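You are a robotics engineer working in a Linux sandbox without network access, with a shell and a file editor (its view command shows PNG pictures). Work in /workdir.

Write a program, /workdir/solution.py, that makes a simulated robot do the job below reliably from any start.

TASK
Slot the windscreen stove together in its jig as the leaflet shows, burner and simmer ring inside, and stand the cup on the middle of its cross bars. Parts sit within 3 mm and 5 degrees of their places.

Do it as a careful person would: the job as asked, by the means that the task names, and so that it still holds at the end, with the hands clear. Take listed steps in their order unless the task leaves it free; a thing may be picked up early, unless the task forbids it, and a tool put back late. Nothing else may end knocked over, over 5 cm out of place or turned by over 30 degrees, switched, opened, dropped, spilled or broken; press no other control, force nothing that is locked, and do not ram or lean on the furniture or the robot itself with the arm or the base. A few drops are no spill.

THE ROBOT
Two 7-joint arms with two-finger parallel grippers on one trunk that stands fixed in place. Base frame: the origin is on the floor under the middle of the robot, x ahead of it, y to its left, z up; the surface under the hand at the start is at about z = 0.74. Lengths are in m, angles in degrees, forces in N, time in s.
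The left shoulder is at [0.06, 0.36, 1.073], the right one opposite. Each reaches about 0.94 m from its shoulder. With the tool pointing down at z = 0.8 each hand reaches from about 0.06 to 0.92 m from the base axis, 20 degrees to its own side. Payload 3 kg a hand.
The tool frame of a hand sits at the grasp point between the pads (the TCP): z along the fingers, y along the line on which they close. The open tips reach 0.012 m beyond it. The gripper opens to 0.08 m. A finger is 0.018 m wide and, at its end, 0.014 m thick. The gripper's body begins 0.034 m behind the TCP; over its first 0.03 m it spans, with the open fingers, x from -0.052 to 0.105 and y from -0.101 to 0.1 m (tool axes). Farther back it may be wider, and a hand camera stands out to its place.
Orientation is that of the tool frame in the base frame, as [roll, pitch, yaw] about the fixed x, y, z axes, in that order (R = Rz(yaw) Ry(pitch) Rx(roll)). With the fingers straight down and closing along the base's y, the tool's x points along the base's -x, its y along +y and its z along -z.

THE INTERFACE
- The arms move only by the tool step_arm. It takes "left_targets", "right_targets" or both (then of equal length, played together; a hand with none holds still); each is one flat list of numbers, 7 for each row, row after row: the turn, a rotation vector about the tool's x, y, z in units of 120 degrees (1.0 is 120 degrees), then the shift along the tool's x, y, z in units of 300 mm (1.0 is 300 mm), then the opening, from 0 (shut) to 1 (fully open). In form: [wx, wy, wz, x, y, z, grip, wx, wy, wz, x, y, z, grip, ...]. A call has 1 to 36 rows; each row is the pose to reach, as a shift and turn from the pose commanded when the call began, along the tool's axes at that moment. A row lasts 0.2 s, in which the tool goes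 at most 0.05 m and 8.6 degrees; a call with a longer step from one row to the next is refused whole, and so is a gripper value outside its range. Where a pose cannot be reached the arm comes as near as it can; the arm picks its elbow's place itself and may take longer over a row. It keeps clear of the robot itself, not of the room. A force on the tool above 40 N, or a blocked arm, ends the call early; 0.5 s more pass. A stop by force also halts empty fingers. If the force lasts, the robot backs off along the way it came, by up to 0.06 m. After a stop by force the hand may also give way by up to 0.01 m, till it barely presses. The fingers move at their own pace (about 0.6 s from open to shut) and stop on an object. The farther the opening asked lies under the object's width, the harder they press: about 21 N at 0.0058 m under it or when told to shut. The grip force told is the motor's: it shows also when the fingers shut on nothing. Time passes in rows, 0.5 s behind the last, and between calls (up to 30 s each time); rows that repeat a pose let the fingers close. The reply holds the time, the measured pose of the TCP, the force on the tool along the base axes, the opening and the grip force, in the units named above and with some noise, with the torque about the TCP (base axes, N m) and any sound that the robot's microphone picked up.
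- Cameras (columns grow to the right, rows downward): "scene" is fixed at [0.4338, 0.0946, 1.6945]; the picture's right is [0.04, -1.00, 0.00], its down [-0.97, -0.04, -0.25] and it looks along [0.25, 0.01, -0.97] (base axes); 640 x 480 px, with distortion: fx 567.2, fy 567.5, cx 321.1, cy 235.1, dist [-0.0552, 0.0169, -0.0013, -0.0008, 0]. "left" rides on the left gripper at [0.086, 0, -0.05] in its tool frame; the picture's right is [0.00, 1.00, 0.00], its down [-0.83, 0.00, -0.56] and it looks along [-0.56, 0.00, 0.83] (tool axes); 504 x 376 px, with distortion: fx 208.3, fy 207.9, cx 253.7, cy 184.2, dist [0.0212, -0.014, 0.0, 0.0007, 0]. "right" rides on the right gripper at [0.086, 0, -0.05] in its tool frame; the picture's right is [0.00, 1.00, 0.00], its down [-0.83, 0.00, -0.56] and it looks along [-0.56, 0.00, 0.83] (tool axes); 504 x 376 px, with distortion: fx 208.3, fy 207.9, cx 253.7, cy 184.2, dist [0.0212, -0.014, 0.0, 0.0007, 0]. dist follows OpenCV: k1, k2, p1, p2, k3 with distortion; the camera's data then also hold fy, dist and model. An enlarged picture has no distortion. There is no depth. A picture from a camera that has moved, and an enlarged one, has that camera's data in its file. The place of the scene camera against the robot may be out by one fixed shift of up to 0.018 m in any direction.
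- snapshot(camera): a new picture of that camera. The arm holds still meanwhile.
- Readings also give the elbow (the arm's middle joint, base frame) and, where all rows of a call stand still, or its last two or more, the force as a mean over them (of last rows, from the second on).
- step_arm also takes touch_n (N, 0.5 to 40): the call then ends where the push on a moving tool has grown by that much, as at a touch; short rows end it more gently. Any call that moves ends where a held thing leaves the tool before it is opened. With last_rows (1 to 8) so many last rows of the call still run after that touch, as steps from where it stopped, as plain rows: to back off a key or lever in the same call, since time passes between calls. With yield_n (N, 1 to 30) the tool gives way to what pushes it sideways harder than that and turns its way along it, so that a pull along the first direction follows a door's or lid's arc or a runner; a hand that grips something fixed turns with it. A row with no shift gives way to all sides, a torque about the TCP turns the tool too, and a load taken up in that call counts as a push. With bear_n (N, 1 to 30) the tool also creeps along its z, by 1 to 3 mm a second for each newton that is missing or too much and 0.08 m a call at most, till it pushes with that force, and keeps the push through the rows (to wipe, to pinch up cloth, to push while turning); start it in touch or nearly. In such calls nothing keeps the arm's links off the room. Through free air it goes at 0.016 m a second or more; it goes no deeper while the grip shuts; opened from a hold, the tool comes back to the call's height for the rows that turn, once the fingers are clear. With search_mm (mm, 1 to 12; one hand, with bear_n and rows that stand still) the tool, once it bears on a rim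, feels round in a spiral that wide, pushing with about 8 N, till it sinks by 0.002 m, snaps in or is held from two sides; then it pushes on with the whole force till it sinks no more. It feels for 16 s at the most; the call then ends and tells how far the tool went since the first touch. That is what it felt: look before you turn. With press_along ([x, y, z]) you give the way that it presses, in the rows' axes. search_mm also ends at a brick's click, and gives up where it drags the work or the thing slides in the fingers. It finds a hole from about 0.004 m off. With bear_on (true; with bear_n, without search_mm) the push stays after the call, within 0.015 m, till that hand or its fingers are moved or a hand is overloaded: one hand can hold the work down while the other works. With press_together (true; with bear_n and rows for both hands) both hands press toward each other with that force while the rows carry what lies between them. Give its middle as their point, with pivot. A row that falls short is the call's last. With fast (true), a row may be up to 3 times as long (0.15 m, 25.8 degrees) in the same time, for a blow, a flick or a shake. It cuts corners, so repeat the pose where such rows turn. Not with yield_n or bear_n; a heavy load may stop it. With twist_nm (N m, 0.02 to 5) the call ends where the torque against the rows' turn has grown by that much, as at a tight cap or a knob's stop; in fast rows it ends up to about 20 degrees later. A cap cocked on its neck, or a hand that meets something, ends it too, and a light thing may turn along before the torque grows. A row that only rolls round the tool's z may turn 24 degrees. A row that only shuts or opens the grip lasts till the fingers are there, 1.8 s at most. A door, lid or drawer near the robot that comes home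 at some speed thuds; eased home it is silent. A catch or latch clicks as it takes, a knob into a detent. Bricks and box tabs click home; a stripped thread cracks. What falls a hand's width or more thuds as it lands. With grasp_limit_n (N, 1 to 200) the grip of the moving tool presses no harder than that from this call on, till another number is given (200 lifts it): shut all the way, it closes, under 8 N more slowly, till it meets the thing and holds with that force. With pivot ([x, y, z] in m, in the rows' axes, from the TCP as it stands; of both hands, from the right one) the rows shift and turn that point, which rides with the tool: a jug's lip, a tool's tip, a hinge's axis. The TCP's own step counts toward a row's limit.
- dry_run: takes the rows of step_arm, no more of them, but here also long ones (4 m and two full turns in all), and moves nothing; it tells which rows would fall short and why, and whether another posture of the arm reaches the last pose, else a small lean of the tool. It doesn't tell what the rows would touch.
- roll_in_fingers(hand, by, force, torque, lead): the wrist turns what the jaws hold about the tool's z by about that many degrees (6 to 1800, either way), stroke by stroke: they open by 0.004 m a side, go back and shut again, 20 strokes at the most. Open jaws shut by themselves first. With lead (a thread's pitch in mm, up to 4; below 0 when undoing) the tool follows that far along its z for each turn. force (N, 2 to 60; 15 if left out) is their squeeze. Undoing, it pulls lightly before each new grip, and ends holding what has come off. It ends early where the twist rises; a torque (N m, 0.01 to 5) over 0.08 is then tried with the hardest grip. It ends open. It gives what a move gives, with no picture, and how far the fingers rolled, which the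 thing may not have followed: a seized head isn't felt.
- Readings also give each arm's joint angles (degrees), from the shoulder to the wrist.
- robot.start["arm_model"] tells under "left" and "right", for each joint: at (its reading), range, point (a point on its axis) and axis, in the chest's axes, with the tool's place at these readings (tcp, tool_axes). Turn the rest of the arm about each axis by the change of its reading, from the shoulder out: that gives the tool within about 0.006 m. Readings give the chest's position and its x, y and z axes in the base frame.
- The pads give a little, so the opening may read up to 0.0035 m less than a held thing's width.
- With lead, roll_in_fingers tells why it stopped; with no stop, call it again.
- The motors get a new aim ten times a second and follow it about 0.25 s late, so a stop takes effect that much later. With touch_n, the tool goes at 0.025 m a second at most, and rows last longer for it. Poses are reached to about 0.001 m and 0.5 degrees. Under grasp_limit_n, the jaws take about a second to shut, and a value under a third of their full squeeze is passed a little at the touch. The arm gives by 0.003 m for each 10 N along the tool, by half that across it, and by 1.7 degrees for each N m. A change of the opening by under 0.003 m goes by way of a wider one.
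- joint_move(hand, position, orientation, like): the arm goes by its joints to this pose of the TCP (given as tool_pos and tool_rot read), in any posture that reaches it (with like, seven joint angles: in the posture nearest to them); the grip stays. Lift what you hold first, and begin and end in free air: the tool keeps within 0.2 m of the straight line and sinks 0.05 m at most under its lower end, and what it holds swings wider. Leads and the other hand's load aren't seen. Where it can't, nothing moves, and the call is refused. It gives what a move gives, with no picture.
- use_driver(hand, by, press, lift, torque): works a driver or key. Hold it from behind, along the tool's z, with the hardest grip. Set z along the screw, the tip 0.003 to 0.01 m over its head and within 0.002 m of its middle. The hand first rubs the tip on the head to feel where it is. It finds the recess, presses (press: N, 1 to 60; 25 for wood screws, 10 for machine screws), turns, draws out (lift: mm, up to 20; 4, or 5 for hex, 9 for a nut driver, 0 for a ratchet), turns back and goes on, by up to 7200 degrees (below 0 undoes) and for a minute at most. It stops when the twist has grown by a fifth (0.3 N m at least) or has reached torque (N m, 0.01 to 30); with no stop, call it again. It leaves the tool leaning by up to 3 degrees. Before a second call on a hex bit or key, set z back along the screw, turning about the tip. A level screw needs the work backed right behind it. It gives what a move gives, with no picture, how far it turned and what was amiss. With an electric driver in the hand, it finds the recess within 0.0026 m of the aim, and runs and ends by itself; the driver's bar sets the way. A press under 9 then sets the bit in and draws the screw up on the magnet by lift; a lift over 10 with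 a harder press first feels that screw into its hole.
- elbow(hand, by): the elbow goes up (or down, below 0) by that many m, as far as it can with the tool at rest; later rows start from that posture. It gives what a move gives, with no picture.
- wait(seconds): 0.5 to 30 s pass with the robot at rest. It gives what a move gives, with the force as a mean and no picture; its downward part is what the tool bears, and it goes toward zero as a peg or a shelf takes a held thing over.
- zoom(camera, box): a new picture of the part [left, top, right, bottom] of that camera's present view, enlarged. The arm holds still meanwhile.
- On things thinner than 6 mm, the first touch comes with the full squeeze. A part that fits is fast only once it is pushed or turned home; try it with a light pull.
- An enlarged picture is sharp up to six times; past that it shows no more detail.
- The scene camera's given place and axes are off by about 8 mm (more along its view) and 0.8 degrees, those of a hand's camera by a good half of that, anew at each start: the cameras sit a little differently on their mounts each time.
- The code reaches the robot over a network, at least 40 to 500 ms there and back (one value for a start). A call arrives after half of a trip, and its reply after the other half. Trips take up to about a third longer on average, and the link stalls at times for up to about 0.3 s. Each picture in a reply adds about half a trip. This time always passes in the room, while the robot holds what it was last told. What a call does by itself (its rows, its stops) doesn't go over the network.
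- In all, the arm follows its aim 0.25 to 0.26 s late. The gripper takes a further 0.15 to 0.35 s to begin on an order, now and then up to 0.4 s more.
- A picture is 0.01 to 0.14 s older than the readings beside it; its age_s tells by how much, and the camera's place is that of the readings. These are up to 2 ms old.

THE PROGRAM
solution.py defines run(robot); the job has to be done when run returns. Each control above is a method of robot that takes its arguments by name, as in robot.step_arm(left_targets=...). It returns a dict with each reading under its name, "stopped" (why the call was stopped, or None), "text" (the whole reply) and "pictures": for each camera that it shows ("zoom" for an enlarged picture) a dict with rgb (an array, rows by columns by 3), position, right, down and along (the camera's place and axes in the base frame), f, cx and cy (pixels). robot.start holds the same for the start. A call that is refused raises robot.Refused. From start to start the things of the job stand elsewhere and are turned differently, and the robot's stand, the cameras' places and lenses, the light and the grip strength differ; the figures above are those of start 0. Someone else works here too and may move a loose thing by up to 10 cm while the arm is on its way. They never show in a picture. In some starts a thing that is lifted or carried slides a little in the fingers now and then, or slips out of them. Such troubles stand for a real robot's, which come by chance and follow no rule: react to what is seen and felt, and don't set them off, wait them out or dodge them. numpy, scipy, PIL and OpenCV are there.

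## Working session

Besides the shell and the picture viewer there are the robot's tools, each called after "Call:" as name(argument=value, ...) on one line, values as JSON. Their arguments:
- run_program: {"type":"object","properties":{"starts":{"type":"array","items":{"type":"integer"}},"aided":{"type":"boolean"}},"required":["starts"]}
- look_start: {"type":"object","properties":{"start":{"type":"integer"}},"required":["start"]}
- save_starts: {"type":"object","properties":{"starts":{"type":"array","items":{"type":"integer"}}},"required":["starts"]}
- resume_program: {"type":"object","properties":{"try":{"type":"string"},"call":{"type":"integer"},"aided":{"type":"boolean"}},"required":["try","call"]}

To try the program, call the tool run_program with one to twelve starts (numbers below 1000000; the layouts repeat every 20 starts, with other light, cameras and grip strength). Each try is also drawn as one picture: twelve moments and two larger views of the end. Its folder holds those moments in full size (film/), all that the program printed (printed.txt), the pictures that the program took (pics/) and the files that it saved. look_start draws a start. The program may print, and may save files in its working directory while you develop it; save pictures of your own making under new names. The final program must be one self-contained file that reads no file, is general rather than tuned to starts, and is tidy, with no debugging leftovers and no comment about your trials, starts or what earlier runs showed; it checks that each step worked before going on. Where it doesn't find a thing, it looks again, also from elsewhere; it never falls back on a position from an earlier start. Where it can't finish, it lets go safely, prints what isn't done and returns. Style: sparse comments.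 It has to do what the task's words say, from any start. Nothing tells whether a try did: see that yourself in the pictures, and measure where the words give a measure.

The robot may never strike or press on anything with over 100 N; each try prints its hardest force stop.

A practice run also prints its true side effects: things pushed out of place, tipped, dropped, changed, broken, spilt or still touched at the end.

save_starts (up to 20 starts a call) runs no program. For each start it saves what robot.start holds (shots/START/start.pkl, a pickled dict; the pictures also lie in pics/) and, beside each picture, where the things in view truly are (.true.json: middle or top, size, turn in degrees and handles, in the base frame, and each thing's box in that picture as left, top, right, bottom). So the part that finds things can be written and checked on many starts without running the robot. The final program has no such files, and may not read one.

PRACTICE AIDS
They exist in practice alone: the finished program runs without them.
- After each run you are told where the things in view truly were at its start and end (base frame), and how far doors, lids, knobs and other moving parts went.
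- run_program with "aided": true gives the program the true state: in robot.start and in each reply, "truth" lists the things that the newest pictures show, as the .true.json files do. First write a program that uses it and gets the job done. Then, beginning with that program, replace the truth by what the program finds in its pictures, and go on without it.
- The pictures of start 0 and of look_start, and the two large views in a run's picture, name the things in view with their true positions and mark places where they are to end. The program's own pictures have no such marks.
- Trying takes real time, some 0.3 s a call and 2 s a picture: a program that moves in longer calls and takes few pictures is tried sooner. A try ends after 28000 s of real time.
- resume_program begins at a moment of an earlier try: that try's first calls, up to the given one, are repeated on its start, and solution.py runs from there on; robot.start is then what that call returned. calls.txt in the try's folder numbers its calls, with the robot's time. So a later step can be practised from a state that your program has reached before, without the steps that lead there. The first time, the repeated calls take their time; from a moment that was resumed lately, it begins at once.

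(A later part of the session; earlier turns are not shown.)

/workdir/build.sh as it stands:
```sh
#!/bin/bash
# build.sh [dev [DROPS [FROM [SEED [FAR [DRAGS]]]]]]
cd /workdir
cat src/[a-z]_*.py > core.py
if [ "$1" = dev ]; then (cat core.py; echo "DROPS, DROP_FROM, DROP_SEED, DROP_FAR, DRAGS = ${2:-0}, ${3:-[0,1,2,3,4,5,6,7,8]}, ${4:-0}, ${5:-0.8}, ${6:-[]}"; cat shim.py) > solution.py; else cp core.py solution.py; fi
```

```bash
cd /workdir; cat src/h_job.py; cat shim.py; cat ts.py ts2.py ts3.py
```

```text
# ---------------------------------------------------------------- the job

class Job(Hands):
    MOST_SETBACKS = 16

    def locate(self, part):
        if not self.find(part):
            raise Trouble(f'the {part.name} was not found')

    def seated(self, part):
        goal = self.board @ part.goal
        off, lean = part.change(part.pose, goal)
        square = isinstance(part, Round) or abs(part.pose[:3, 0] @ goal[:3, 1]) < 0.06
        return off < 2.3 * MM and lean < 4 and square

    def inspect(self, part):
        """Whether a part that was just let go sits in its place."""
        sigma = (1.5, 1.5, 1.5, 2.5, 2.5, 0 if isinstance(part, Round) else 1)
        views = self.both_views(part, part.pose)
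        fit = Fit(views, part.solids, part.pose, sigma, part.pose @ shift(*part.middle), self.screens(part))
        if fit.score > self.SEEN:
            part.pose = fit.T
        return fit.score > self.SEEN and self.seated(part)

    def target(self, part):
        """The part's goal, and the shift at which it meets the tops of the parts that take it."""
        goal = self.board @ part.goal
        tops = [apply(p.pose, Z * p.height) - apply(self.board @ p.goal, Z * p.height) for p in part.rests_on]
        entry = np.mean(tops, 0) * [1, 1, 0] if tops and part.sinks else np.zeros(3)
        return (frame(p=entry) @ goal, np.zeros(3)) if isinstance(part, Round) else (goal, entry)

    def stations(self, part, goal, *without):
        things = self.obstacles(part, *without)
        return at_rest(part.pose, things, OPEN_TO_TAKE, part), at_rest(goal, things, OPEN_TO_LEAVE, part)

    def choose(self, part, goal):
        """The best grasp that takes a part to a goal, if need be by way of the other hand."""
        take, put = self.stations(part, goal)
        grasp = self.first_in_reach(plan(top_holds(part), self.arms, take, put), part.pose, goal)
        if grasp:
            return grasp
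        grasps = []
        for arm in self.arms:
            for grasp in itertools.islice(plan(top_holds(part) + side_holds(part) + edge_holds(part), [arm], take), 6):
                onward = passing(arm, part, grasp.tools[0], grasp.span, put)
                if onward:
                    grasps.append(grasp._replace(cost=grasp.cost + onward.cost / 2))
        return self.first_in_reach(iter(sorted(grasps, key=lambda g: g.cost)), part.pose)

    def in_the_way(self, part, goal):
        """A loose round part without which this one would be much easier to take, if there is one."""
        def cost(*without):
            grasp = next(plan(top_holds(part), self.arms, *self.stations(part, goal, *without)), None)
            return grasp.cost if grasp else np.inf

        loose = [p for p in self.kit if isinstance(p, Round) and p is not part and p.pose is not None and not p.placed]
        near = [p for p in loose if min(np.linalg.norm(p.centre - P) for P in (part.centre, goal[:3, 3])) < 0.17]
        now = cost() if near else 0
        return next((p for p in near if now > 6 and cost(p) < now - 2), None)

    def set_aside(self, part):
        self.locate(part)
        for spot in self.free_spots(part)[:4]:
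            grasp = self.choose(part, spot)
            if grasp:
                self.pick(part, grasp)
                self.put(grasp.arm, spot, spot[:3, 3])
                return
        self.drag(part)

    def fetch(self, part, goal):
        """Takes a part up, first making room for the fingers if there is none. Tells which arm has it."""
        other = self.in_the_way(part, goal)
        if other:
            self.set_aside(other)
            self.locate(part)
        for _ in range(4):
            normal = part.pose[:3, 1]
            if isinstance(part, Plate) and abs(normal[2]) < 0.08 and part.pose[2, 2] > 0.9:
                # A plate leans in its slot; held at that lean it would wedge there.
                part.pose = turned_about(part.pose[:3, 3], swing(normal, unit(normal * [1, 1, 0]))) @ part.pose
            grasp = self.choose(part, goal) if part.misses < 2 else None
            if grasp:
                self.pick(part, grasp)
                return grasp.arm
            part.misses = 0
            self.drag(part)
            self.locate(part)
        raise Trouble(f'there is no way to take the {part.name}')

    def build_in(self, part):
        goal, entry = self.target(part)
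        arm = next((arm for arm in self.arms if arm.load), None)
        if arm is None:
            self.locate(part)
            if self.seated(part):
                part.placed = True
                return
            arm = self.fetch(part, goal)
        arm = self.put(arm, goal, self.board[:3, 3], entry, part.sinks)
        self.watch(arm, self.board[:3, 3])
        if not self.inspect(part):
            raise Trouble(f'the {part.name} does not sit in its place')
        part.placed = True

    def clear_hands(self, keep=None):
        """Empties the hands of all but the part to keep, and takes the empty ones away."""
        for arm in self.arms:
            if arm.load and arm.width < 0.4 * MM:
                part, arm.load, here = arm.load, None, arm.pose[:3, 3]
                back = (part.whereabouts - here) * [1, 1, 0]
                part.whereabouts = here + unit(back) * min(np.linalg.norm(back), 0.04)
        for arm in sorted(self.arms, key=lambda arm: arm.load is not None):
            if arm.load and not (arm.load is keep and arm.holding):
                self.lay_down(arm)
            if arm.load is None:
                arm.withdraw()

    def recover(self, part, tries):
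        """Gets back to a known state after a setback with a part."""
        self.clear_hands(keep=part if tries % 2 else None)
        if any(arm.load for arm in self.arms):
            return
        fallen = [p for p in self.kit if p.pose is None and p.whereabouts is not None]
        for p in fallen:
            self.locate(p)
        if fallen or tries > 1:
            for p in reversed(self.kit):
                covered = any(q.placed and p in q.rests_on for q in self.kit)
                if p.placed and not covered and self.find(p, 3):
                    p.placed = self.seated(p)

    def work(self):
        self.find_board()
        if self.board[1, 3] < 0:
            first, second = self.kit[4:6]
            first.goal, second.goal = second.goal, first.goal
        for part in reversed(self.kit[1:]):
            if isinstance(part, Round):
                self.find(part, 8)
        failed, tries = None, collections.Counter()
        while not all(part.placed for part in self.kit):
            try:
                if failed:
                    self.recover(failed, tries[failed])
                part = failed = next(part for part in self.kit if not part.placed)
                self.build_in(part)
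                failed = None
            except Trouble:
                self.setbacks += 1
                tries[failed] += 1
                if self.setbacks > self.MOST_SETBACKS:
                    raise


def run(robot):
    job = Job(robot)
    try:
        job.work()
    except Trouble as trouble:
        print(f'Stopped because {trouble}. Not in place:', ', '.join(p.name for p in job.kit if not p.placed))
    finally:
        try:
            job.clear_hands()
        except Trouble as trouble:
            print(f'The hands may not be clear: {trouble}.')


# ================================================================ dev shim
import pickle, time, traceback, sys, os, zlib
np.set_printoptions(precision=2, suppress=True, linewidth=220)
_LOG = open('log.txt', 'w'); _S = dict(n=0, fit=0, job=None, depth=0, t0=time.time(), search=0, drops={})
def log(*a):
    print(f"[{_S['n']:3d}]" + ' ' * _S['depth'], *a, file=_LOG, flush=True)
def _f(v): return '[' + ' '.join(f'{x:.1f}' for x in v) + ']'
def _rel(T):
    j = _S['job']; B = j.board if j and j.board is not None else np.eye(4)
    return _f(untwist(inv(B) @ T) / MM_DEG)
def _relp(p):
    return _f(apply(inv(_S['job'].board), p) / MM)
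_call = Link.call
def _call2(self, name, **kw):
    r = _call(self, name, **kw); _S['n'] += 1
    if 'bear_n' in kw: log('BEAR', r['text'][:300].replace('\n', ' | '))
    if name == 'step_arm':
        side = 'left' if 'left_targets' in kw else 'right'
        opts = {k: v for k, v in kw.items() if 'targets' not in k}
        if r['stopped'] or (opts and np.linalg.norm(r[side + '_ft_force']) > 2.5) or 'sound' in r['text'] or 'short' in r['text']:
            extra = [l for l in r['text'].split('\n') if not any(l.startswith(p) for p in ('left_', 'right_', 'chest', 't:', 'left joints', 'right joints'))]
            extra = [e.replace('the force on the tool changed by as much as was asked; the commanded pose now lies on the row\'s line, as far along as the tool got', 'touch') for e in extra]
            log(name, side, len(kw[side + '_targets']) // 7, opts, 'F', r[side + '_ft_force'], 'w', r[side + '_width'], 't', r['t'], extra)
    if name == 'dry_run' and 'short' in r['text']: log('dry', r['text'][:250])
    if 'truth' in r:
        for t in r['truth']:
            if 'tilt' in t and _S['n'] == 1: _S.setdefault('seen', set()).add((t['name'], tuple(t['centre']), t['tilt']))
            if 'tilt' in t and any(k in t['name'] for k in ('burner', 'ring', 'wall', 'bar', 'cup', 'floor')) and _S['n'] > 1:
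                key = (t['name'], tuple(t['centre']), t['tilt'])
                if key not in _S.setdefault('seen', set()):
                    _S['seen'].add(key); log('   TRUTH', t['name'], _relp(t['centre']) if _S['job'].board is not None else t['centre'], t['tilt'], t['yaw'])
    return r
Link.call = _call2
def _dump(views):
    return [dict(rgb=v.rgb, T=v.T, f=v.f, c=v.c, dist=v.dist, tool=getattr(v, 'tool', None), side=getattr(getattr(v, 'arm', None), 'side', None),
                 hands=[([(b.lo, b.hi) for b in s], T) for s, T in v.hands]) for v in views]
_fit = Fit.__init__
def _fit2(self, views, solids, start, sigma, about=None, others=()):
    _fit(self, views, solids, start, sigma, about, others)
    if sys._getframe(1).f_code.co_name == 'both_views': return
    q = sys._getframe(1).f_code.co_qualname
    _S['fit'] += 1; k = _S['fit']; who = q.split('.')[1 if '.' in q else 0]
    ims = []; per = []
    for v in views:
        im = cv2.resize(v.rgb[..., ::-1], None, fx=1.5, fy=1.5, interpolation=cv2.INTER_CUBIC)
        im = (255 * (im / 255.) ** 0.75).astype(np.uint8)
        for view, uv, normal, J, W in self.linearise():
            if view is v:
                G = v.profiles(uv, normal, 4)
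                pk = G[:, 1:-1] * (G[:, 1:-1] >= G[:, :-2]) * (G[:, 1:-1] > G[:, 2:])
                good = pk[:, 5:10].max(1) > self.FAINT; per.append(f'{(good * W).sum() / max(W.sum(), 1e-9):.2f}/{len(W)}')
                for p, g in zip(uv, good):
                    cv2.circle(im, tuple(np.round((p * 1.5 + .25) * 16).astype(int)), 14, (0, 255, 0) if g else (0, 0, 255), -1, cv2.LINE_AA, 4)
        cv2.putText(im, f'{k} {who} {self.score:.2f}', (3, 16), 0, 0.6, (0, 255, 255), 2); ims.append(im)
    cv2.imwrite(f'f{k:03d}.jpg', np.hstack(ims), [cv2.IMWRITE_JPEG_QUALITY, 80])
    j = _S['job']; part = next((i for i, p in enumerate(j.kit) if p.solids is solids), None)
    if _S.get('views') is not views:
        _S['views'] = views
        pickle.dump(dict(views=_dump(views), start=start, sigma=sigma, about=about, T=self.T, who=who, board=j.board,
                         part=part, poses=[p.pose for p in j.kit]), open(f'f{k:03d}.pkl', 'wb'))
    if who != 'calibrate' or self.score < 0.65:
        log(f'fit{k} {who} {self.score:.2f} m{self.merit:.0f}', *per, 'd', _f(self.x * self.sigma / MM_DEG), 'mid',
            _rel(self.T @ shift(*j.kit[part].middle)) if part is not None else _rel(self.T))
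Fit.__init__ = _fit2
_search = search
def search(part, pool, views, things, backdrop=()):
    t = time.process_time(); r = _search(part, pool, views, things, backdrop); j = _S['job']; _S['search'] += 1
    pickle.dump(dict(views=_dump(views), board=j.board, part=j.kit.index(part), poses=[p.pose for p in j.kit], centre=pool[:, :3, 3].mean(0), n=len(pool), found=r),
                open(f"s{_S['search']:03d}.pkl", 'wb'))
    log('search', _S['search'], part.name, len(pool), f'{time.process_time() - t:.1f}s')
    return r
def _wrap(cls, name, show=None, enter=True, args=None):
    f = getattr(cls, name)
    def g(self, *a, **k):
        if enter: log(name, *[x.name for x in a if isinstance(x, Part)], *(args(self, *a) if args else ()), 't', self.link.readings['t'], 'real', round(time.time() - _S['t0']))
        _S['depth'] += enter
        try: r = f(self, *a, **k)
        except Trouble as e:
            if not hasattr(e, 'told'): e.told = 1; log('TROUBLE', e, [a.width for a in self.arms])
            raise
        finally: _S['depth'] -= enter
        if show: log(name, '->', show(self, r, *a))
        return r
    setattr(cls, name, g)
for _n in ('build_in', 'set_aside', 'recover', 'hand_over', 'drag', 'lay_down'): _wrap(Job, _n)
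_wrap(Job, 'study', lambda s, r, p, *a: r is not None and _rel(r @ shift(*p.middle)), args=lambda s, p, c, r, e=(): (_relp(c), r, len(e)))
_wrap(Job, 'calibrate', lambda s, r: (r, _f(untwist(s.board) / MM_DEG)), False)
def _grasp(g, p, pose):
    T = g.tools[0]; W = pose @ T
    return f"{g.arm.side} h{g.arm.coordinates(W)[0][5]:.0f} lean {between(-Z, W[:3, 2]):.0f} span {g.span / MM:.0f} n{len(g.tools)} tip {_f((apply(T, [0, 0, TIP]) - Z * p.height) / MM)} z {_f(T[:3, 2])} cost {g.cost:.1f}"
_wrap(Job, 'choose', lambda s, g, p, goal, *a: g and _grasp(g, p, p.pose), False)
_wrap(Job, 'lower', lambda s, r, arm, place, *a: f'gap {r / MM:.2f} off {_f(untwist(inv(place) @ arm.pose @ arm.held) / MM_DEG)}', False)
_wrap(Job, 'grip', lambda s, r, arm, *a: f'{arm.side} width {arm.width / MM:.1f} of {arm.span / MM:.1f}', False)
_wrap(Job, 'suits', lambda s, r, arm, *a: r is not None, False)
_settle = Arm.settle
def _settle2(self, target, *a, **k):
    n = _S['n']; _settle(self, target, *a, **k)
    if _S['n'] - n > 1: log('settle', _S['n'] - n, _f(untwist(inv(target) @ self.pose) / MM_DEG))
Arm.settle = _settle2
_init = Job.__init__
def _init2(self, robot):
    _S['job'] = self; _init(self, robot)
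    rng = np.random.default_rng(zlib.crc32(repr((robot.start['left_tool_pos'], DROP_SEED)).encode()))
    _S['drops'] = {self.kit[k].name: rng.uniform(0, 1) for k in rng.choice(DROP_FROM, DROPS, replace=False)}
    log('drops', _S['drops'])
    for k in DRAGS: self.kit[k].misses = 2
Job.__init__ = _init2
_home = Arm.go_home
def _home2(self):
    n = _S['n']; _home(self)
    if _S['n'] > n: log('home', self.side, self.reading('joint angles'))
Arm.go_home = _home2
_carry = Job.carry
def _carry2(self, arm, target):
    share = _S['drops'].pop(arm.load.name, None)
    if share is None: return _carry(self, arm, target)
    level = max(target[2, 3], BOARD_Z + 0.076 + 0.03 + arm.load.height)
    stops = [lifted(arm.aim, level), lifted(target, level)]
    arm.make_room(stops); poses = arm.path(stops, 0.035)
    arm.play(poses[:max(2, int(share * DROP_FAR * len(poses)))])
    log('FORCED DROP', arm.load.name, 'at', _rel(arm.pose))
    arm.set_opening(arm.span + 0.012); arm.set_opening(0)
    raise Trouble('forced drop')
Job.carry = _carry2
_run = run
def run(robot):
    try: _run(robot)
    except Exception: log(traceback.format_exc()); print(traceback.format_exc()[-600:])
    j = _S['job']; log('END real', round(time.time() - _S['t0']), 'sim', j.link.readings['t'], 'setbacks', j.setbacks, [p.name for p in j.kit if not p.placed])
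from core import *
from dev import *
from refit import views_of
import core,time
def case(f):
    d=load(f); kit=make_kit(); part=kit[d['part']]; B=d['board']
    others=[([BOARD]+RACK_BLOCKS+JIG,B),(FLOOR,B)]+[(p.solids,T) for p,T in zip(kit,d['poses']) if T is not None and p is not part]
    return d,part,views_of(d),others,[([LEAFLET]+BACK_ROW,B)]
def show(part,views,others,back,poses):
    ims=[]
    for v in views:
        F=loose_edges(v,others,back); m=np.linalg.norm(F,axis=2)
        im=(255*(v.rgb[...,::-1]/255.)**.7*.6).astype(np.uint8); im[...,2]=np.maximum(im[...,2],(m*255).astype(np.uint8))
        for T,c in zip(poses,[(0,255,0),(0,255,255),(255,255,0),(255,0,255)]):
            for loop in part.sketch: cv2.polylines(im,[np.round(v.project(apply(T@shift(*part.middle),loop))).astype(np.int32)],True,c,1)
        ims.append(im)
    return ims
if __name__=='__main__':
    ims=[]
    for f in sys.argv[1:]:
        d,part,views,others,back=case(f); ims+=show(part,views,others,back,d['found'])
    mont(ims,'tmp/a.png',len(views) if len(sys.argv)==2 else 2 if len(views)==2 else 3,1.2)
"""benchmark of search: pseudo truth = best merit over many starts (cached)"""
from ts import *
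import os,re
def best_fit(part,views,others,starts):
    F=[Fit(views,part.solids,T,(2,2,2,3,3,2*isinstance(part,Plate)),T@shift(*part.middle),others) for T in starts+[T@part.flip for T in starts]]
    return max(F,key=lambda f:f.merit)
def cases(pattern):
    out=[]
    for f in sorted(glob.glob(pattern)):
        d,part,views,others,back=case(f)
        if d['n']==40000: continue
        r=.035 if d['n']<40000 else .15; c=d['centre']; t=f[:-4]+'.truth'
        if not os.path.exists(t):
            st=list(d['found'])+[levelled(part,T) for T in d['found'][:2]]+search(part,scatter(part,c+[.003,0,0],r),views,others,back)
            F=best_fit(part,views,others,st); pickle.dump((F.T,F.score),open(t,'wb'))
        T,s=load(t)
        if s>.68: out.append((f,part,views,others,back,c,r,T))
    return out
def err(part,A,T):
    d,a=part.change(A,T); a=min(a,180-a)
    if isinstance(part,Plate): n=between(A[:3,1],T[:3,1]); a=max(a,min(n,180-n))
    return d/MM,a
def bench(C,seeds=2,verbose=True):
    bad=[];n=0;t=time.time();E=[]
    for f,part,views,others,back,c,r,T in C:
        for s in range(seeds):
            off=np.random.default_rng(s).normal(size=3)*[.006,.006,0]*(s>0)
            found=core.search(part,core.scatter(part,c+off,r),views,others,back); n+=1
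            e=min((err(part,A,T) for A in found),key=lambda e:e[0]/3+e[1]/5); E.append(e)
            if e[0]>5 or e[1]>9: bad.append((f[5:],part.name,np.round(e,0).tolist()))
    print('bad',len(bad),'of',n,'median',np.median(E,0),'p90',np.percentile(E,90,axis=0),f'{(time.time()-t)/n:.1f}s',bad if verbose else '',flush=True)
if __name__=='__main__':
    C=cases('runs/017_*/s*.pkl'); print(len(C)); bench(C)
from ts2 import *
C=cases('runs/017_*/s*.pkl')
for v in sys.argv[1:]:
    core.THIN,core.LOW,core.RISE,core.HIDE,core.GAIN,inner=eval(v)
    for c in C:
        p=c[1]
        if isinstance(p,Round):
            p.sketch=p.sketch[:2]
            if inner and p.name!='cup': p.sketch=np.r_[p.sketch,[circle(14)*(.0101 if 'ring' in p.name else .015)+p.middle]]
    print(v,end=' '); bench(C)
```

```bash
cd /workdir; ./build.sh; python -c "import solution"; wc -l solution.py; ls runs | tail -30; cat refit.py dev.py ed.py
```

```text
1653 solution.py
015_start14
015_start15
015_start16
015_start18
015_start19
015_start2
015_start7
015_start9
016_start9
017_start0
017_start1
017_start10
017_start17
017_start18
017_start2
017_start4
017_start5
017_start6
017_start7
017_start8
017_start9
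018_start17
019_start18
019_start23
019_start31
019_start32
019_start33
019_start34
019_start35
019_start36
from core import *
from dev import *
import core
def views_of(d):
    out=[]
    for v in d['views']:
        V=View(dict(rgb=v['rgb'],right=X,down=Y,along=Z,position=[0,0,0],f=v['f'][0],fy=v['f'][1],cx=v['c'][0],cy=v['c'][1],dist=v['dist']),v['T'])
        V.hands=[([Box(*(np.c_[lo,hi].ravel()/MM)) for lo,hi in s],T) for s,T in v['hands']]; V.side=v['side']; V.tool=v['tool']
        out.append(V)
    return out
def others_of(d,kit):
    return [(RACK_BLOCKS+JIG,d['board']),(FLOOR,d['floor'])]+[(p.solids,T) for i,(p,T) in enumerate(zip(kit,d['poses'])) if T is not None and i!=d['part']]
def unroll(view,T,side,rr,zz,k=14):
    # picture in the plane through the axis that touches the silhouette
    eye=apply(inv(T),view.eye); a=np.arctan2(eye[1],eye[0])+side
    R,H=np.meshgrid(np.arange(*rr,1/k),np.arange(zz[1],zz[0],-1/k))
    P=np.stack([R*np.cos(a),R*np.sin(a),H],-1)*MM
    im=sample(view.rgb,view.project(apply(T,P)))[...,::-1].copy(); im=(255*(im/255.)**.7).astype(np.uint8)
    for r in range(int(rr[0]),int(rr[1])+1): cv2.line(im,(int((r-rr[0])*k),0),(int((r-rr[0])*k),8 if r%5 else 22),(0,255,255),1)
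    for z in range(int(zz[0]),int(zz[1])+1): cv2.line(im,(0,int((zz[1]-z)*k)),(8 if z%5 else 22,int((zz[1]-z)*k)),(0,255,255),1)
    return im
if __name__=='__main__':
    d=load('runs/011_start10/f021.pkl'); vs=views_of(d); T=shift(.526,-.116,.7518); print(d['T'])
    ims=[unroll(v,T,s*np.pi/2*0.9,(20,35),(-5,66),11) for v in vs for s in(-1,1)]
    def wrap(v,r,k=11):
        eye=apply(inv(T),v.eye); a=np.arctan2(eye[1],eye[0])
        A,H=np.meshgrid(a+np.arange(-1.3,1.3,.01),np.arange(66,-5,-1/k))
        im=sample(v.rgb,v.project(apply(T,np.stack([r*np.cos(A),r*np.sin(A),H],-1)*MM)))[...,::-1].copy()
        for z in range(-5,67): cv2.line(im,(0,int((66-z)*k)),(8 if z%5 else 22,int((66-z)*k)),(0,255,255),1)
        return im
    cv2.imwrite('tmp/a.png',np.hstack(ims+[wrap(v,29) for v in vs]))
import pickle,glob,sys,cv2,numpy as np
from mont import mont
np.set_printoptions(precision=2,suppress=True,linewidth=170)
def load(f): return pickle.load(open(f,'rb'))
def draw(fit,k=2):
    ims=[]
    for m in getattr(fit,'marks',[]):
        v,uv,good=m[:3]
        im=cv2.resize(v.rgb[...,::-1],None,fx=k,fy=k,interpolation=cv2.INTER_CUBIC)
        im=(255*(im/255.)**0.75).astype(np.uint8)
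        for p,g in zip(uv,good): cv2.circle(im,tuple(np.round((p*k+(k-1)/2)*16).astype(int)),14,(0,255,0) if g else (0,0,255),-1,cv2.LINE_AA,4)
        cv2.putText(im,f'{fit.score:.2f}',(3,16),0,0.6,(0,255,255),2)
        ims.append(im)
    return ims
def rep(f, *pairs):
    f = 'src/' + f if not f.startswith(('shim', 'mock')) else f
    s = open(f).read()
    for a, b in zip(pairs[::2], pairs[1::2]):
        assert s.count(a) == 1, (f, s.count(a), a)
        s = s.replace(a, b)
    open(f, 'w').write(s)
```

Call:
run_program(starts=[40,41,42])

```text
start 40: the program ran to its end; ended at 453 s after 272 calls; force stops 0; side effects: none; picture: runs/020_start40/film.png
truly, at the start (base frame, m): blue jet burner middle [0.785, 0.365, 0.762], turned 92.0 degrees; brass simmer ring middle [0.408, 0.247, 0.746], turned 87.0 degrees; silver side wall middle [0.755, 0.211, 0.784], turned 0.0 degrees; silver side wall middle [0.755, 0.261, 0.784], turned 0.0 degrees; black end wall middle [0.755, 0.309, 0.784], turned 0.0 degrees; black end wall middle [0.755, -0.031, 0.784], turned 0.0 degrees; brass cross bar middle [0.755, -0.08, 0.764], turned 0.0 degrees; red cross bar middle [0.755, -0.13, 0.764], turned 0.0 degrees; orange banded cup middle [0.524, 0.012, 0.777], turned -103.0 degrees; red lead middle [0.634, 0.51, 0.743]; red plug middle [0.752, 0.48, 0.746], turned -90.0 degrees; stove floor plate middle [0.695, 0.09, 0.76], turned -90.0 degrees; slot stove project board middle [0.695, 0.09, 0.752], turned -90.0 degrees; red plug middle [0.752, 0.54, 0.746], turned -90.0 degrees; grey lead middle [0.634, 0.65, 0.742]; grey plug middle [0.751, 0.62, 0.745], turned -90.0 degrees
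truly, at the end (base frame, m): blue jet burner middle [0.694, 0.09, 0.77], turned -34.0 degrees; brass simmer ring middle [0.694, 0.09, 0.781], turned 75.0 degrees; silver side wall middle [0.695, 0.044, 0.787], turned 0.0 degrees; silver side wall middle [0.695, 0.136, 0.787], turned 0.0 degrees; black end wall middle [0.741, 0.09, 0.787], turned -90.0 degrees; black end wall middle [0.649, 0.09, 0.787], turned 90.0 degrees; brass cross bar middle [0.695, 0.09, 0.819], turned 90.0 degrees; red cross bar middle [0.695, 0.091, 0.819], turned 0.0 degrees; orange banded cup middle [0.695, 0.09, 0.862], turned -90.0 degrees; red lead middle [0.634, 0.51, 0.743]

start 41: the program ran to its end; ended at 515 s after 307 calls; force stops 0; side effects: none; picture: runs/020_start41/film.png
truly, at the start (base frame, m): blue jet burner middle [0.582, 0.108, 0.761], turned 180.0 degrees; brass simmer ring middle [0.768, 0.362, 0.754], turned -55.0 degrees; silver side wall middle [0.805, 0.211, 0.784], turned 0.0 degrees; silver side wall middle [0.805, 0.261, 0.784], turned 0.0 degrees; black end wall middle [0.805, 0.309, 0.784], turned 0.0 degrees; black end wall middle [0.805, -0.031, 0.784], turned 0.0 degrees; brass cross bar middle [0.805, -0.08, 0.764], turned 0.0 degrees; red cross bar middle [0.805, -0.13, 0.764], turned 0.0 degrees; orange banded cup middle [0.77, -0.194, 0.777], turned -31.0 degrees; red lead middle [0.684, 0.51, 0.743]; red plug middle [0.802, 0.48, 0.746], turned -90.0 degrees; red plug middle [0.802, 0.54, 0.746], turned -90.0 degrees; grey lead middle [0.684, 0.65, 0.742]; stove floor plate middle [0.745, 0.09, 0.76], turned -90.0 degrees; slot stove project board middle [0.745, 0.09, 0.752], turned -90.0 degrees; grey plug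 middle [0.801, 0.62, 0.745], turned -90.0 degrees
truly, at the end (base frame, m): blue jet burner middle [0.745, 0.09, 0.77], turned 122.0 degrees; brass simmer ring middle [0.744, 0.091, 0.781], turned -36.0 degrees; silver side wall middle [0.745, 0.045, 0.787], turned 0.0 degrees; silver side wall middle [0.745, 0.137, 0.787], turned 0.0 degrees; black end wall middle [0.791, 0.091, 0.787], turned -90.0 degrees; black end wall middle [0.699, 0.091, 0.787], turned 90.0 degrees; brass cross bar middle [0.745, 0.091, 0.819], turned 90.0 degrees; red cross bar middle [0.745, 0.091, 0.819], turned 0.0 degrees; orange banded cup middle [0.746, 0.09, 0.862], turned 12.0 degrees

start 42: the program ran to its end; ended at 766 s after 394 calls; force stops 0; side effects: none; picture: runs/020_start42/film.png
truly, at the start (base frame, m): blue jet burner middle [0.851, -0.028, 0.762], turned -84.0 degrees; brass simmer ring middle [0.546, 0.065, 0.755], turned -1.0 degrees; silver side wall middle [0.755, 0.161, 0.784], turned 0.0 degrees; silver side wall middle [0.755, 0.211, 0.784], turned 0.0 degrees; black end wall middle [0.755, 0.259, 0.784], turned 0.0 degrees; black end wall middle [0.755, -0.081, 0.784], turned 0.0 degrees; brass cross bar middle [0.755, -0.13, 0.764], turned 0.0 degrees; red cross bar middle [0.755, -0.18, 0.764], turned 0.0 degrees; orange banded cup middle [0.744, -0.243, 0.778], turned 24.0 degrees; red lead middle [0.634, 0.46, 0.743]; red plug middle [0.752, 0.43, 0.746], turned -90.0 degrees; stove floor plate middle [0.695, 0.04, 0.76], turned -90.0 degrees; slot stove project board middle [0.695, 0.04, 0.752], turned -90.0 degrees; red plug middle [0.752, 0.49, 0.746], turned -90.0 degrees; grey lead middle [0.634, 0.6, 0.742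]; grey plug middle [0.751, 0.57, 0.745], turned -90.0 degrees
truly, at the end (base frame, m): blue jet burner middle [0.695, 0.04, 0.77], turned -60.0 degrees; brass simmer ring middle [0.694, 0.039, 0.781], turned -69.0 degrees; silver side wall middle [0.696, -0.006, 0.787], turned 0.0 degrees; silver side wall middle [0.695, 0.086, 0.787], turned 0.0 degrees; black end wall middle [0.741, 0.04, 0.787], turned -90.0 degrees; black end wall middle [0.649, 0.04, 0.787], turned 90.0 degrees; brass cross bar middle [0.695, 0.04, 0.819], turned 90.0 degrees; red cross bar middle [0.696, 0.04, 0.819], turned 0.0 degrees; orange banded cup middle [0.695, 0.04, 0.862], turned 18.0 degrees; red lead middle [0.634, 0.46, 0.743]; grey lead middle [0.634, 0.6, 0.742]
```

```bash
cd /workdir; cp solution.py good_v2.py; for s in 31 32 33 34; do echo == $s; grep -n -E "FORCED|TROUBLE|study|search|drag|BEAR" runs/019_start$s/log.txt | head -24 | cut -c1-190; done
```

```text
== 31
5:[ 18] study cup [-60.3 131.2 25.4] 0.035 0 t 31.6 real 59
6:[ 22]  search 1 cup 32250 0.7s
7:[ 22]  fit17 study 0.90 m186 0.88/305 0.91/306 d [-0.6 0.1 0.3 1.4 -0.3 0.0] mid [-62.3 113.8 31.7 0.0 0.1 68.0]
8:[ 22]  fit18 study 0.91 m192 0.89/304 0.93/304 d [1.7 1.7 2.5 0.1 0.3 0.0] mid [-62.3 113.8 31.7 0.1 0.1 66.7]
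9:[ 22]  fit19 study 0.66 m47 0.64/237 0.66/240 d [0.8 0.1 -0.4 -1.4 -0.0 0.0] mid [-62.4 113.6 31.8 100.4 -149.0 0.2]
10:[ 22]  fit20 study 0.66 m46 0.68/237 0.68/238 d [-1.6 1.4 -2.4 0.7 0.5 0.0] mid [-62.2 113.5 31.6 -98.8 150.1 -1.0]
11:[ 22] study -> [-62.3 113.8 31.7 0.1 0.1 66.7]
12:[ 22] study simmer ring [-47.7 281.9 0.4] 0.035 0 t 40.0 real 73
13:[ 26]  search 2 simmer ring 32250 0.7s
14:[ 26]  fit21 study 0.47 m-41 0.47/299 0.48/314 d [0.2 0.4 0.7 -1.1 -0.9 0.0] mid [-47.0 278.4 0.6 147.7 -75.9 10.8]
15:[ 26]  fit22 study 0.47 m-40 0.46/301 0.46/314 d [1.1 -0.0 1.1 -0.5 -0.7 0.0] mid [-47.0 278.5 0.6 148.3 -74.6 10.6]
16:[ 26]  fit23 study 0.84 m158 0.75/297 0.91/281 d [-0.2 0.4 0.1 1.6 -0.9 0.0] mid [-47.0 278.6 1.3 -8.9 17.2 124.6]
17:[ 26]  fit24 study 0.88 m178 0.79/298 0.90/282 d [-1.2 -0.0 -0.3 1.0 -0.6 0.0] mid [-47.0 278.6 1.3 -8.8 17.3 125.6]
18:[ 26] study -> [-47.0 278.6 1.3 -8.8 17.3 125.6]
20:[ 26]  study burner [96.4 266.8 9.4] 0.035 0 t 46.7 real 84
21:[ 30]   search 3 burner 32250 0.7s
22:[ 30]   fit25 study 0.88 m166 0.84/280 0.89/278 d [0.5 0.3 1.0 -1.1 -0.2 0.0] mid [94.5 273.7 11.2 -7.8 -29.3 -151.0]
23:[ 30]   fit26 study 0.87 m165 0.85/279 0.89/279 d [0.4 0.4 1.2 -5.0 -0.9 0.0] mid [94.5 273.6 11.2 -6.9 -30.1 -154.8]
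24:[ 30]   fit27 study 0.88 m166 0.83/279 0.89/278 d [0.0 0.1 0.5 -0.6 0.4 0.0] mid [94.5 273.7 11.2 -5.3 -31.3 -161.3]
25:[ 30]   fit28 study 0.87 m165 0.83/277 0.90/278 d [-0.2 0.1 0.7 -3.5 -0.4 0.0] mid [94.5 273.7 11.2 -7.2 -29.8 -153.6]
26:[ 30]   fit29 study 0.70 m31 0.61/199 0.80/181 d [-0.5 0.0 0.4 0.3 1.0 0.0] mid [94.5 273.4 9.8 153.7 36.6 -6.1]
27:[ 30]   fit30 study 0.74 m38 0.65/198 0.79/181 d [-0.4 0.1 0.4 3.9 0.7 0.0] mid [94.5 273.2 9.7 154.4 31.4 -4.5]
28:[ 30]   fit31 study 0.70 m31 0.62/199 0.80/181 d [0.1 -0.1 0.9 -0.0 1.6 0.0] mid [94.5 273.3 9.8 156.3 22.1 -3.4]
29:[ 30]   fit32 study 0.73 m36 0.62/198 0.81/181 d [0.3 -0.2 0.8 2.6 0.9 0.0] mid [94.5 273.3 9.8 154.4 33.0 -5.2]
== 32
5:[ 18] study cup [12.4 -295.9 24.1] 0.035 0 t 31.8 real 58
6:[ 22]  search 1 cup 32250 0.6s
7:[ 22]  fit17 study 0.93 m196 0.94/297 0.93/302 d [-0.7 0.5 2.6 -0.6 2.4 0.0] mid [4.8 -286.3 25.6 12.4 -9.8 76.7]
8:[ 22]  fit18 study 0.93 m196 0.93/297 0.90/302 d [2.2 0.8 4.8 -1.9 -4.6 0.0] mid [4.8 -286.3 25.6 2.7 -21.2 164.9]
9:[ 22]  fit19 study 0.63 m32 0.65/224 0.58/236 d [0.8 0.5 -2.7 0.6 2.5 0.0] mid [4.8 -286.4 25.7 -106.1 133.0 17.0]
10:[ 22]  fit20 study 0.58 m13 0.64/222 0.53/234 d [-2.5 0.8 -2.5 4.1 -4.9 0.0] mid [4.7 -285.8 23.3 -162.1 19.6 2.7]
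11:[ 22] study -> [4.8 -286.3 25.6 2.7 -21.2 164.9]
12:[ 22] study simmer ring [-114.2 -66.5 -0.8] 0.035 0 t 39.2 real 70
13:[ 26]  search 2 simmer ring 32250 0.7s
14:[ 26]  fit21 study 0.56 m2 0.51/241 0.58/233 d [-0.4 0.4 -0.3 0.2 -1.6 0.0] mid [-114.9 -74.2 5.1 172.4 -51.0 0.9]
15:[ 26]  fit22 study 0.58 m9 0.54/247 0.60/242 d [1.9 1.2 1.3 0.4 0.0 0.0] mid [-115.0 -74.2 5.2 169.6 -59.6 0.8]
16:[ 26]  fit23 study 0.87 m152 0.86/260 0.86/253 d [0.5 0.3 1.1 -0.6 -2.5 0.0] mid [-115.0 -74.0 5.9 0.2 -0.5 147.0]
17:[ 26]  fit24 study 0.87 m156 0.86/261 0.85/255 d [-1.7 1.1 -0.5 -0.6 -0.9 0.0] mid [-115.1 -74.0 5.9 0.3 -0.4 141.3]
18:[ 26] study -> [-115.1 -74.0 5.9 0.3 -0.4 141.3]
20:[ 26]  study burner [70.0 0.0 0.0] 0.15 0 t 47.0 real 83
22:[ 33]   search 3 burner 245000 3.1s
23:[ 33]   fit25 study 0.53 m-5 0.46/143 0.71/137 0.34/125 d [0.5 0.7 -0.1 2.2 0.1 0.0] mid [1.3 -55.4 2.2 -14.9 146.3 91.9]
24:[ 33]   fit26 study 0.52 m-6 0.47/146 0.71/137 0.34/131 d [0.3 1.4 -0.1 1.9 0.9 0.0] mid [1.2 -55.3 2.7 -14.8 146.9 91.1]
25:[ 33]   fit27 study 0.43 m-33 0.38/136 0.41/127 0.43/187 d [-0.5 -2.2 -0.3 1.9 -0.4 0.0] mid [1.9 -56.2 -0.6 68.1 -7.1 10.4]
26:[ 33]   fit28 study 0.41 m-39 0.38/137 0.46/129 0.42/189 d [-0.4 -1.9 -0.2 1.9 -0.0 0.0] mid [1.7 -56.4 -0.5 67.3 -7.5 10.1]
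27:[ 33]  study -> False
28:[ 36]  study burner [-116.0 204.4 8.2] 0.035 0 t 60.4 real 118
29:[ 40]   search 4 burner 32250 0.7s
30:[ 40]   fit29 study 0.87 m160 0.83/258 0.88/254 d [-0.1 -0.1 0.8 -1.6 1.0 0.0] mid [-119.2 186.7 15.1 0.2 0.6 27.3]
== 33
5:[ 18] study cup [-104.5 -179.0 24.9] 0.035 0 t 32.4 real 55
6:[ 22]  search 1 cup 32250 0.6s
7:[ 22]  fit17 study 0.85 m160 0.88/303 0.83/303 d [0.3 0.2 0.5 0.6 -0.6 0.0] mid [-104.2 -176.0 31.7 -0.1 -0.2 -139.7]
8:[ 22]  fit18 study 0.87 m167 0.88/303 0.83/301 d [-0.3 -0.2 0.4 0.2 -1.4 0.0] mid [-104.1 -176.0 31.7 -0.1 -0.2 -138.1]
9:[ 22]  fit19 study 0.57 m6 0.60/235 0.55/234 d [-0.2 0.1 -0.3 0.0 0.2 0.0] mid [-104.1 -175.9 31.5 -168.3 -61.7 -0.7]
10:[ 22]  fit20 study 0.58 m11 0.59/234 0.54/236 d [0.3 -0.3 -0.3 0.4 -0.5 0.0] mid [-104.2 -175.9 31.6 -167.3 -64.1 -0.8]
11:[ 22] study -> [-104.1 -176.0 31.7 -0.1 -0.2 -138.1]
12:[ 22] study simmer ring [69.1 297.2 -0.1] 0.035 0 t 40.0 real 68
13:[ 26]  search 2 simmer ring 32250 0.6s
14:[ 26]  fit21 study 0.95 m219 0.93/294 0.94/291 d [0.4 -0.3 -0.3 2.3 -2.2 0.0] mid [53.7 307.9 -5.5 0.3 0.1 62.5]
15:[ 26]  fit22 study 0.45 m-48 0.43/313 0.47/315 d [-0.3 -0.2 1.0 -1.7 -1.9 0.0] mid [53.7 307.9 -6.2 -93.3 153.9 -0.5]
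16:[ 26] study -> [53.7 307.9 -5.5 0.3 0.1 62.5]
18:[ 26]  study burner [-155.8 12.9 8.9] 0.035 0 t 47.7 real 80
20:[ 31]   search 3 burner 32250 0.7s
21:[ 31]   fit23 study 0.87 m167 0.86/279 0.85/279 d [0.0 0.2 1.4 2.6 -3.3 0.0] mid [-167.1 27.9 3.5 0.4 0.0 107.1]
22:[ 31]   fit24 study 0.87 m167 0.86/279 0.85/279 d [0.0 0.2 1.0 3.7 -3.6 0.0] mid [-167.1 27.9 3.5 0.3 0.1 107.4]
23:[ 31]   fit25 study 0.79 m52 0.78/197 0.78/197 d [-0.3 0.3 0.3 -0.4 -1.3 0.0] mid [-167.2 28.1 1.8 -144.4 106.6 -4.0]
24:[ 31]   fit26 study 0.77 m47 0.76/197 0.77/197 d [-0.3 0.3 0.7 -1.5 -1.5 0.0] mid [-167.3 28.0 1.9 -144.6 106.3 -4.3]
25:[ 31]  study -> [-167.1 27.9 3.5 0.4 0.0 107.1]
41:[ 52]  study simmer ring [53.7 307.9 -5.5] 0.035 1 t 91.0 real 170
42:[ 56]   fit30 study 0.95 m214 0.95/286 0.93/286 d [0.1 -0.1 0.2 0.1 -0.1 0.0] mid [53.9 308.0 -5.3 0.5 0.0 62.5]
43:[ 56]  study -> [53.9 308.0 -5.3 0.5 0.0 62.5]
44:[ 56]  drag simmer ring t 98.5 real 181
46:[ 61]   BEAR t: 113.4 | left_tool_pos: [0.6839, 0.3198, 0.766] | left_tool_rot: [179.9, 13.9, 135.0] | left_ft_force: [0.3, -1.5, 6.1] | left_moment: [0.0, 0.02, 0.03] | left_width: 0.0 |
== 34
5:[ 18] study cup [-55.0 -132.4 24.5] 0.035 0 t 36.6 real 57
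6:[ 22]  search 1 cup 32250 0.7s
7:[ 22]  fit17 study 0.89 m176 0.92/301 0.84/301 d [-0.3 -0.6 1.0 -0.8 -0.7 0.0] mid [-59.1 -160.2 32.4 -0.1 -0.0 -47.8]
8:[ 22]  fit18 study 0.61 m25 0.64/230 0.57/235 d [0.3 -0.8 -1.0 0.9 -0.8 0.0] mid [-59.2 -160.3 32.4 -72.9 -164.6 0.4]
9:[ 22] study -> [-59.1 -160.2 32.4 -0.1 -0.0 -47.8]
10:[ 22] study simmer ring [-84.0 109.6 -0.4] 0.035 0 t 45.3 real 70
11:[ 26]  search 2 simmer ring 32250 0.7s
12:[ 26]  fit19 study 0.89 m180 0.89/283 0.85/283 d [0.1 -0.0 0.1 -0.4 0.3 0.0] mid [-78.2 112.1 6.9 0.2 0.6 -61.3]
13:[ 26]  fit20 study 0.88 m177 0.90/283 0.85/283 d [0.6 0.7 0.3 0.6 0.4 0.0] mid [-78.2 112.1 6.8 0.2 0.7 -57.6]
14:[ 26]  fit21 study 0.51 m-16 0.48/284 0.54/281 d [-0.2 0.0 0.6 0.1 -0.6 0.0] mid [-78.1 112.1 6.2 91.6 154.6 0.0]
15:[ 26]  fit22 study 0.62 m24 0.62/259 0.61/262 d [-0.7 0.7 0.4 -0.9 -0.4 0.0] mid [-78.1 112.1 6.2 86.6 157.5 0.1]
16:[ 26] study -> [-78.2 112.1 6.9 0.2 0.6 -61.3]
18:[ 26]  study burner [-187.2 111.4 8.6] 0.035 0 t 54.6 real 85
19:[ 30]   search 3 burner 32250 0.7s
20:[ 30]   fit23 study 0.82 m59 0.83/197 0.79/198 d [0.3 -0.1 0.2 1.0 2.6 0.0] mid [-178.0 122.4 1.6 125.8 -127.4 4.2]
21:[ 30]   fit24 study 0.89 m179 0.89/278 0.87/280 d [-0.4 -0.0 1.4 0.9 -0.1 0.0] mid [-178.0 122.3 3.2 0.6 0.3 89.3]
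22:[ 30]  study -> [-178.0 122.3 3.2 0.6 0.3 89.3]
41:[ 52]  study simmer ring [-78.2 112.1 6.9] 0.035 1 t 108.2 real 191
43:[ 57]   fit28 study 0.88 m177 0.88/282 0.87/285 d [-0.3 0.2 -0.0 0.1 -0.1 0.0] mid [-78.1 112.5 6.8 0.2 0.5 -61.3]
44:[ 57]  study -> [-78.1 112.5 6.8 0.2 0.5 -61.3]
45:[ 57]  drag simmer ring t 119.9 real 206
47:[ 62]   BEAR t: 135.3 | left_tool_pos: [0.6665, 0.0722, 0.7764] | left_tool_rot: [179.9, 0.0, 165.0] | left_ft_force: [0.3, -1.1, 3.4] | left_moment: [0.01, 0.01, 0.0] | left_width: 0.000
50:[ 63]  study simmer ring [-78.1 132.5 6.0] 0.035 1 t 137.6 real 236
51:[ 67]   fit29 study 0.21 m-175 0.20/279 0.21/280 d [-4.5 3.4 4.1 -2.4 -11.3 0.0] mid [-77.3 138.1 10.1 -8.2 -9.0 -61.1]
```

```bash
cd /workdir; for s in 18 23 31 32 33 34 35 36; do echo == $s; awk '/FORCED/{f=1} f' runs/019_start$s/log.txt | grep -E "FORCED|TROUBLE|study |search|drag|TRUTH|choose" | grep -v fit | head -11 | cut -c1-150; done; ls runs/01[2-6]*/s001.pkl
```

```text
== 18
[311]  FORCED DROP first end wall at [-4.0 87.6 171.5 80.8 155.1 -4.4]
[312]     TRUTH black end wall [-123.0 174.9 2.9] 93 135.0
[313]     TRUTH black end wall [-123.0 174.9 0.9] 90 135.0
[313]  TROUBLE forced drop [0.0, 0.0798]
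[321]  study first end wall [13.5 123.4 -0.0] 0.15 0 t 684.1 real 1345
[327]   search 8 first end wall 245000 2.9s
[327]  study -> [-123.2 174.4 -0.4 42.3 101.6 100.8]
[327]  study first end wall [-123.2 174.4 -0.4] 0.035 2 t 694.8 real 1368
[331]  study -> [-123.2 174.7 0.5 41.9 101.1 101.1]
[331]  study second side wall [-0.2 47.8 35.2] 0.035 1 t 705.5 real 1383
[335]  study -> [0.1 45.8 34.9 0.1 0.1 0.1]
== 23
[125]  FORCED DROP second side wall at [44.4 137.1 172.3 0.3 172.1 -0.2]
[126]     TRUTH silver side wall [36.2 164.9 18.5] 57 0.0
[127]     TRUTH silver side wall [36.2 171.9 13.5] 90 -1.0
[127]  TROUBLE forced drop [0.0, 0.0795]
[135]  study second side wall [60.1 170.9 0.5] 0.15 0 t 233.8 real 458
[141]   search 4 second side wall 245000 2.7s
[141]  study -> [35.7 171.9 12.9 1.3 127.3 126.3]
[141]  study second side wall [35.7 171.9 12.9] 0.035 2 t 244.7 real 485
[145]  study -> [36.0 172.1 13.1 1.6 127.2 126.6]
[145]  study first side wall [0.1 -44.9 34.9] 0.035 1 t 255.8 real 503
[149]  study -> [0.1 -46.3 35.7 -2.1 0.0 -0.1]
== 31
[218]  FORCED DROP brass cross bar at [21.0 -59.2 130.6 89.8 -155.8 0.5]
[219]     TRUTH blue jet burner [1.1 0.6 18.4] 0 56.0
[219]     TRUTH silver side wall [-0.9 -46.4 35.4] 0 0.0
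[219]     TRUTH brass cross bar [-38.9 -68.4 5.4] 90 -174.0
[220]  TROUBLE forced drop [0.0798, 0.0001]
[228]  study brass cross bar [34.5 -96.7 0.4] 0.15 0 t 366.4 real 877
[234]   search 5 brass cross bar 245000 2.3s
[234]  study -> [173.2 -20.8 -8.4 18.5 -22.1 -85.7]
[234]  study brass cross bar [173.2 -20.8 -8.4] 0.035 2 t 377.8 real 902
[238]   search 6 brass cross bar 32250 0.5s
[238]  study -> [159.2 -46.0 4.8 92.6 98.5 49.9]
== 32
[134]  FORCED DROP first side wall at [29.5 38.0 167.7 -0.2 179.8 0.2]
[135]     TRUTH silver side wall [29.9 51.0 26.1] 45 -1.0
[136]  TROUBLE forced drop [0.0, 0.0802]
[140]  study first side wall [43.1 75.2 -0.9] 0.15 0 t 238.7 real 457
[146]   search 6 first side wall 245000 2.8s
[146]  study -> [158.5 27.0 17.9 27.9 -27.2 -87.4]
[146]  study first side wall [158.5 27.0 17.9] 0.035 2 t 249.5 real 482
[150]   search 7 first side wall 32250 0.5s
[150]  study -> [160.6 1.7 10.0 33.9 -34.6 -85.5]
[150]  study simmer ring [-0.9 1.0 28.7] 0.035 1 t 259.7 real 499
[154]  study -> [-0.6 0.8 28.9 0.0 1.0 -171.2]
== 33
[225]  FORCED DROP red cross bar at [75.4 -220.3 100.4 0.8 179.7 0.2]
[226]     TRUTH red cross bar [58.9 -220.2 11.9] 0 0.0
[227]  TROUBLE forced drop [0.0795, 0.0001]
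[235]  study red cross bar [60.1 -219.7 -0.1] 0.15 0 t 386.6 real 911
[241]   search 4 red cross bar 245000 2.7s
[241]  study -> [174.8 -91.7 -17.2 25.3 -24.8 -88.1]
[241]  study red cross bar [174.8 -91.7 -17.2] 0.035 2 t 396.4 real 935
[245]   search 5 red cross bar 32250 0.5s
[245]  study -> [173.4 -90.4 -17.6 20.6 -20.6 -88.9]
[245]  study brass cross bar [-0.1 -0.1 67.8] 0.035 1 t 406.9 real 953
[249]  study -> [-0.2 -0.1 67.1 -0.2 -0.1 90.0]
== 34
[224]  FORCED DROP red cross bar at [44.0 -220.5 99.4 0.3 171.7 0.4]
[225]     TRUTH red cross bar [61.8 -220.9 11.5] 7 0.0
[226]  TROUBLE forced drop [0.0795, 0.0]
[234]  study red cross bar [59.8 -220.5 -0.5] 0.15 0 t 461.2 real 993
[240]   search 5 red cross bar 245000 2.8s
[240]  study -> [167.9 -82.6 11.4 19.1 -49.2 -87.9]
[240]  study red cross bar [167.9 -82.6 11.4] 0.035 2 t 472.3 real 1018
[244]   search 6 red cross bar 32250 0.6s
[244]  study -> [179.5 -44.4 -7.0 95.4 93.3 37.9]
[244]  study brass cross bar [-0.0 -0.0 67.8] 0.035 1 t 484.9 real 1037
[248]  study -> [-0.3 -0.2 67.3 -0.2 0.2 89.8]
== 35
[129]  FORCED DROP second side wall at [28.9 171.0 115.1 0.1 172.2 0.4]
[130]     TRUTH silver side wall [59.0 169.7 32.1] 1 0.0
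[131]  TROUBLE forced drop [0.0, 0.0795]
[139]  study second side wall [60.0 171.0 0.1] 0.15 0 t 238.5 real 468
[145]   search 4 second side wall 245000 2.6s
[145]  study -> [58.7 168.9 31.7 -0.4 1.9 -179.9]
[145]  study second side wall [58.7 168.9 31.7] 0.035 2 t 247.7 real 490
[149]  study -> [59.4 169.2 31.8 0.1 -1.9 180.0]
[149]  study first side wall [0.1 -46.8 34.8] 0.035 1 t 256.7 real 503
[154]  study -> [0.3 -46.8 34.9 2.2 0.0 0.0]
[154]  study simmer ring [-0.2 -0.3 28.7] 0.035 1 t 266.6 real 519
== 36
[101]  FORCED DROP first side wall at [41.4 120.7 117.0 0.1 165.0 0.1]
[102]     TRUTH silver side wall [59.9 121.1 32.1] 3 0.0
[103]  TROUBLE forced drop [0.0001, 0.0803]
[107]  study first side wall [59.8 121.0 0.1] 0.15 0 t 215.9 real 374
[113]   search 5 first side wall 245000 2.6s
[113]  study -> [60.2 120.9 31.4 -0.1 5.1 179.9]
[113]  study first side wall [60.2 120.9 31.4] 0.035 2 t 226.3 real 396
[117]  study -> [60.0 121.7 32.3 0.0 4.9 179.8]
[117]  study simmer ring [0.9 0.5 28.7] 0.035 1 t 236.1 real 412
[122]  study -> [1.0 0.8 29.0 0.5 0.1 -18.1]
[122]  study first side wall [60.0 121.7 32.3] 0.035 1 t 247.3 real 430ls: cannot access 'runs/01[2-6]*/s001.pkl': No such file or directory
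```

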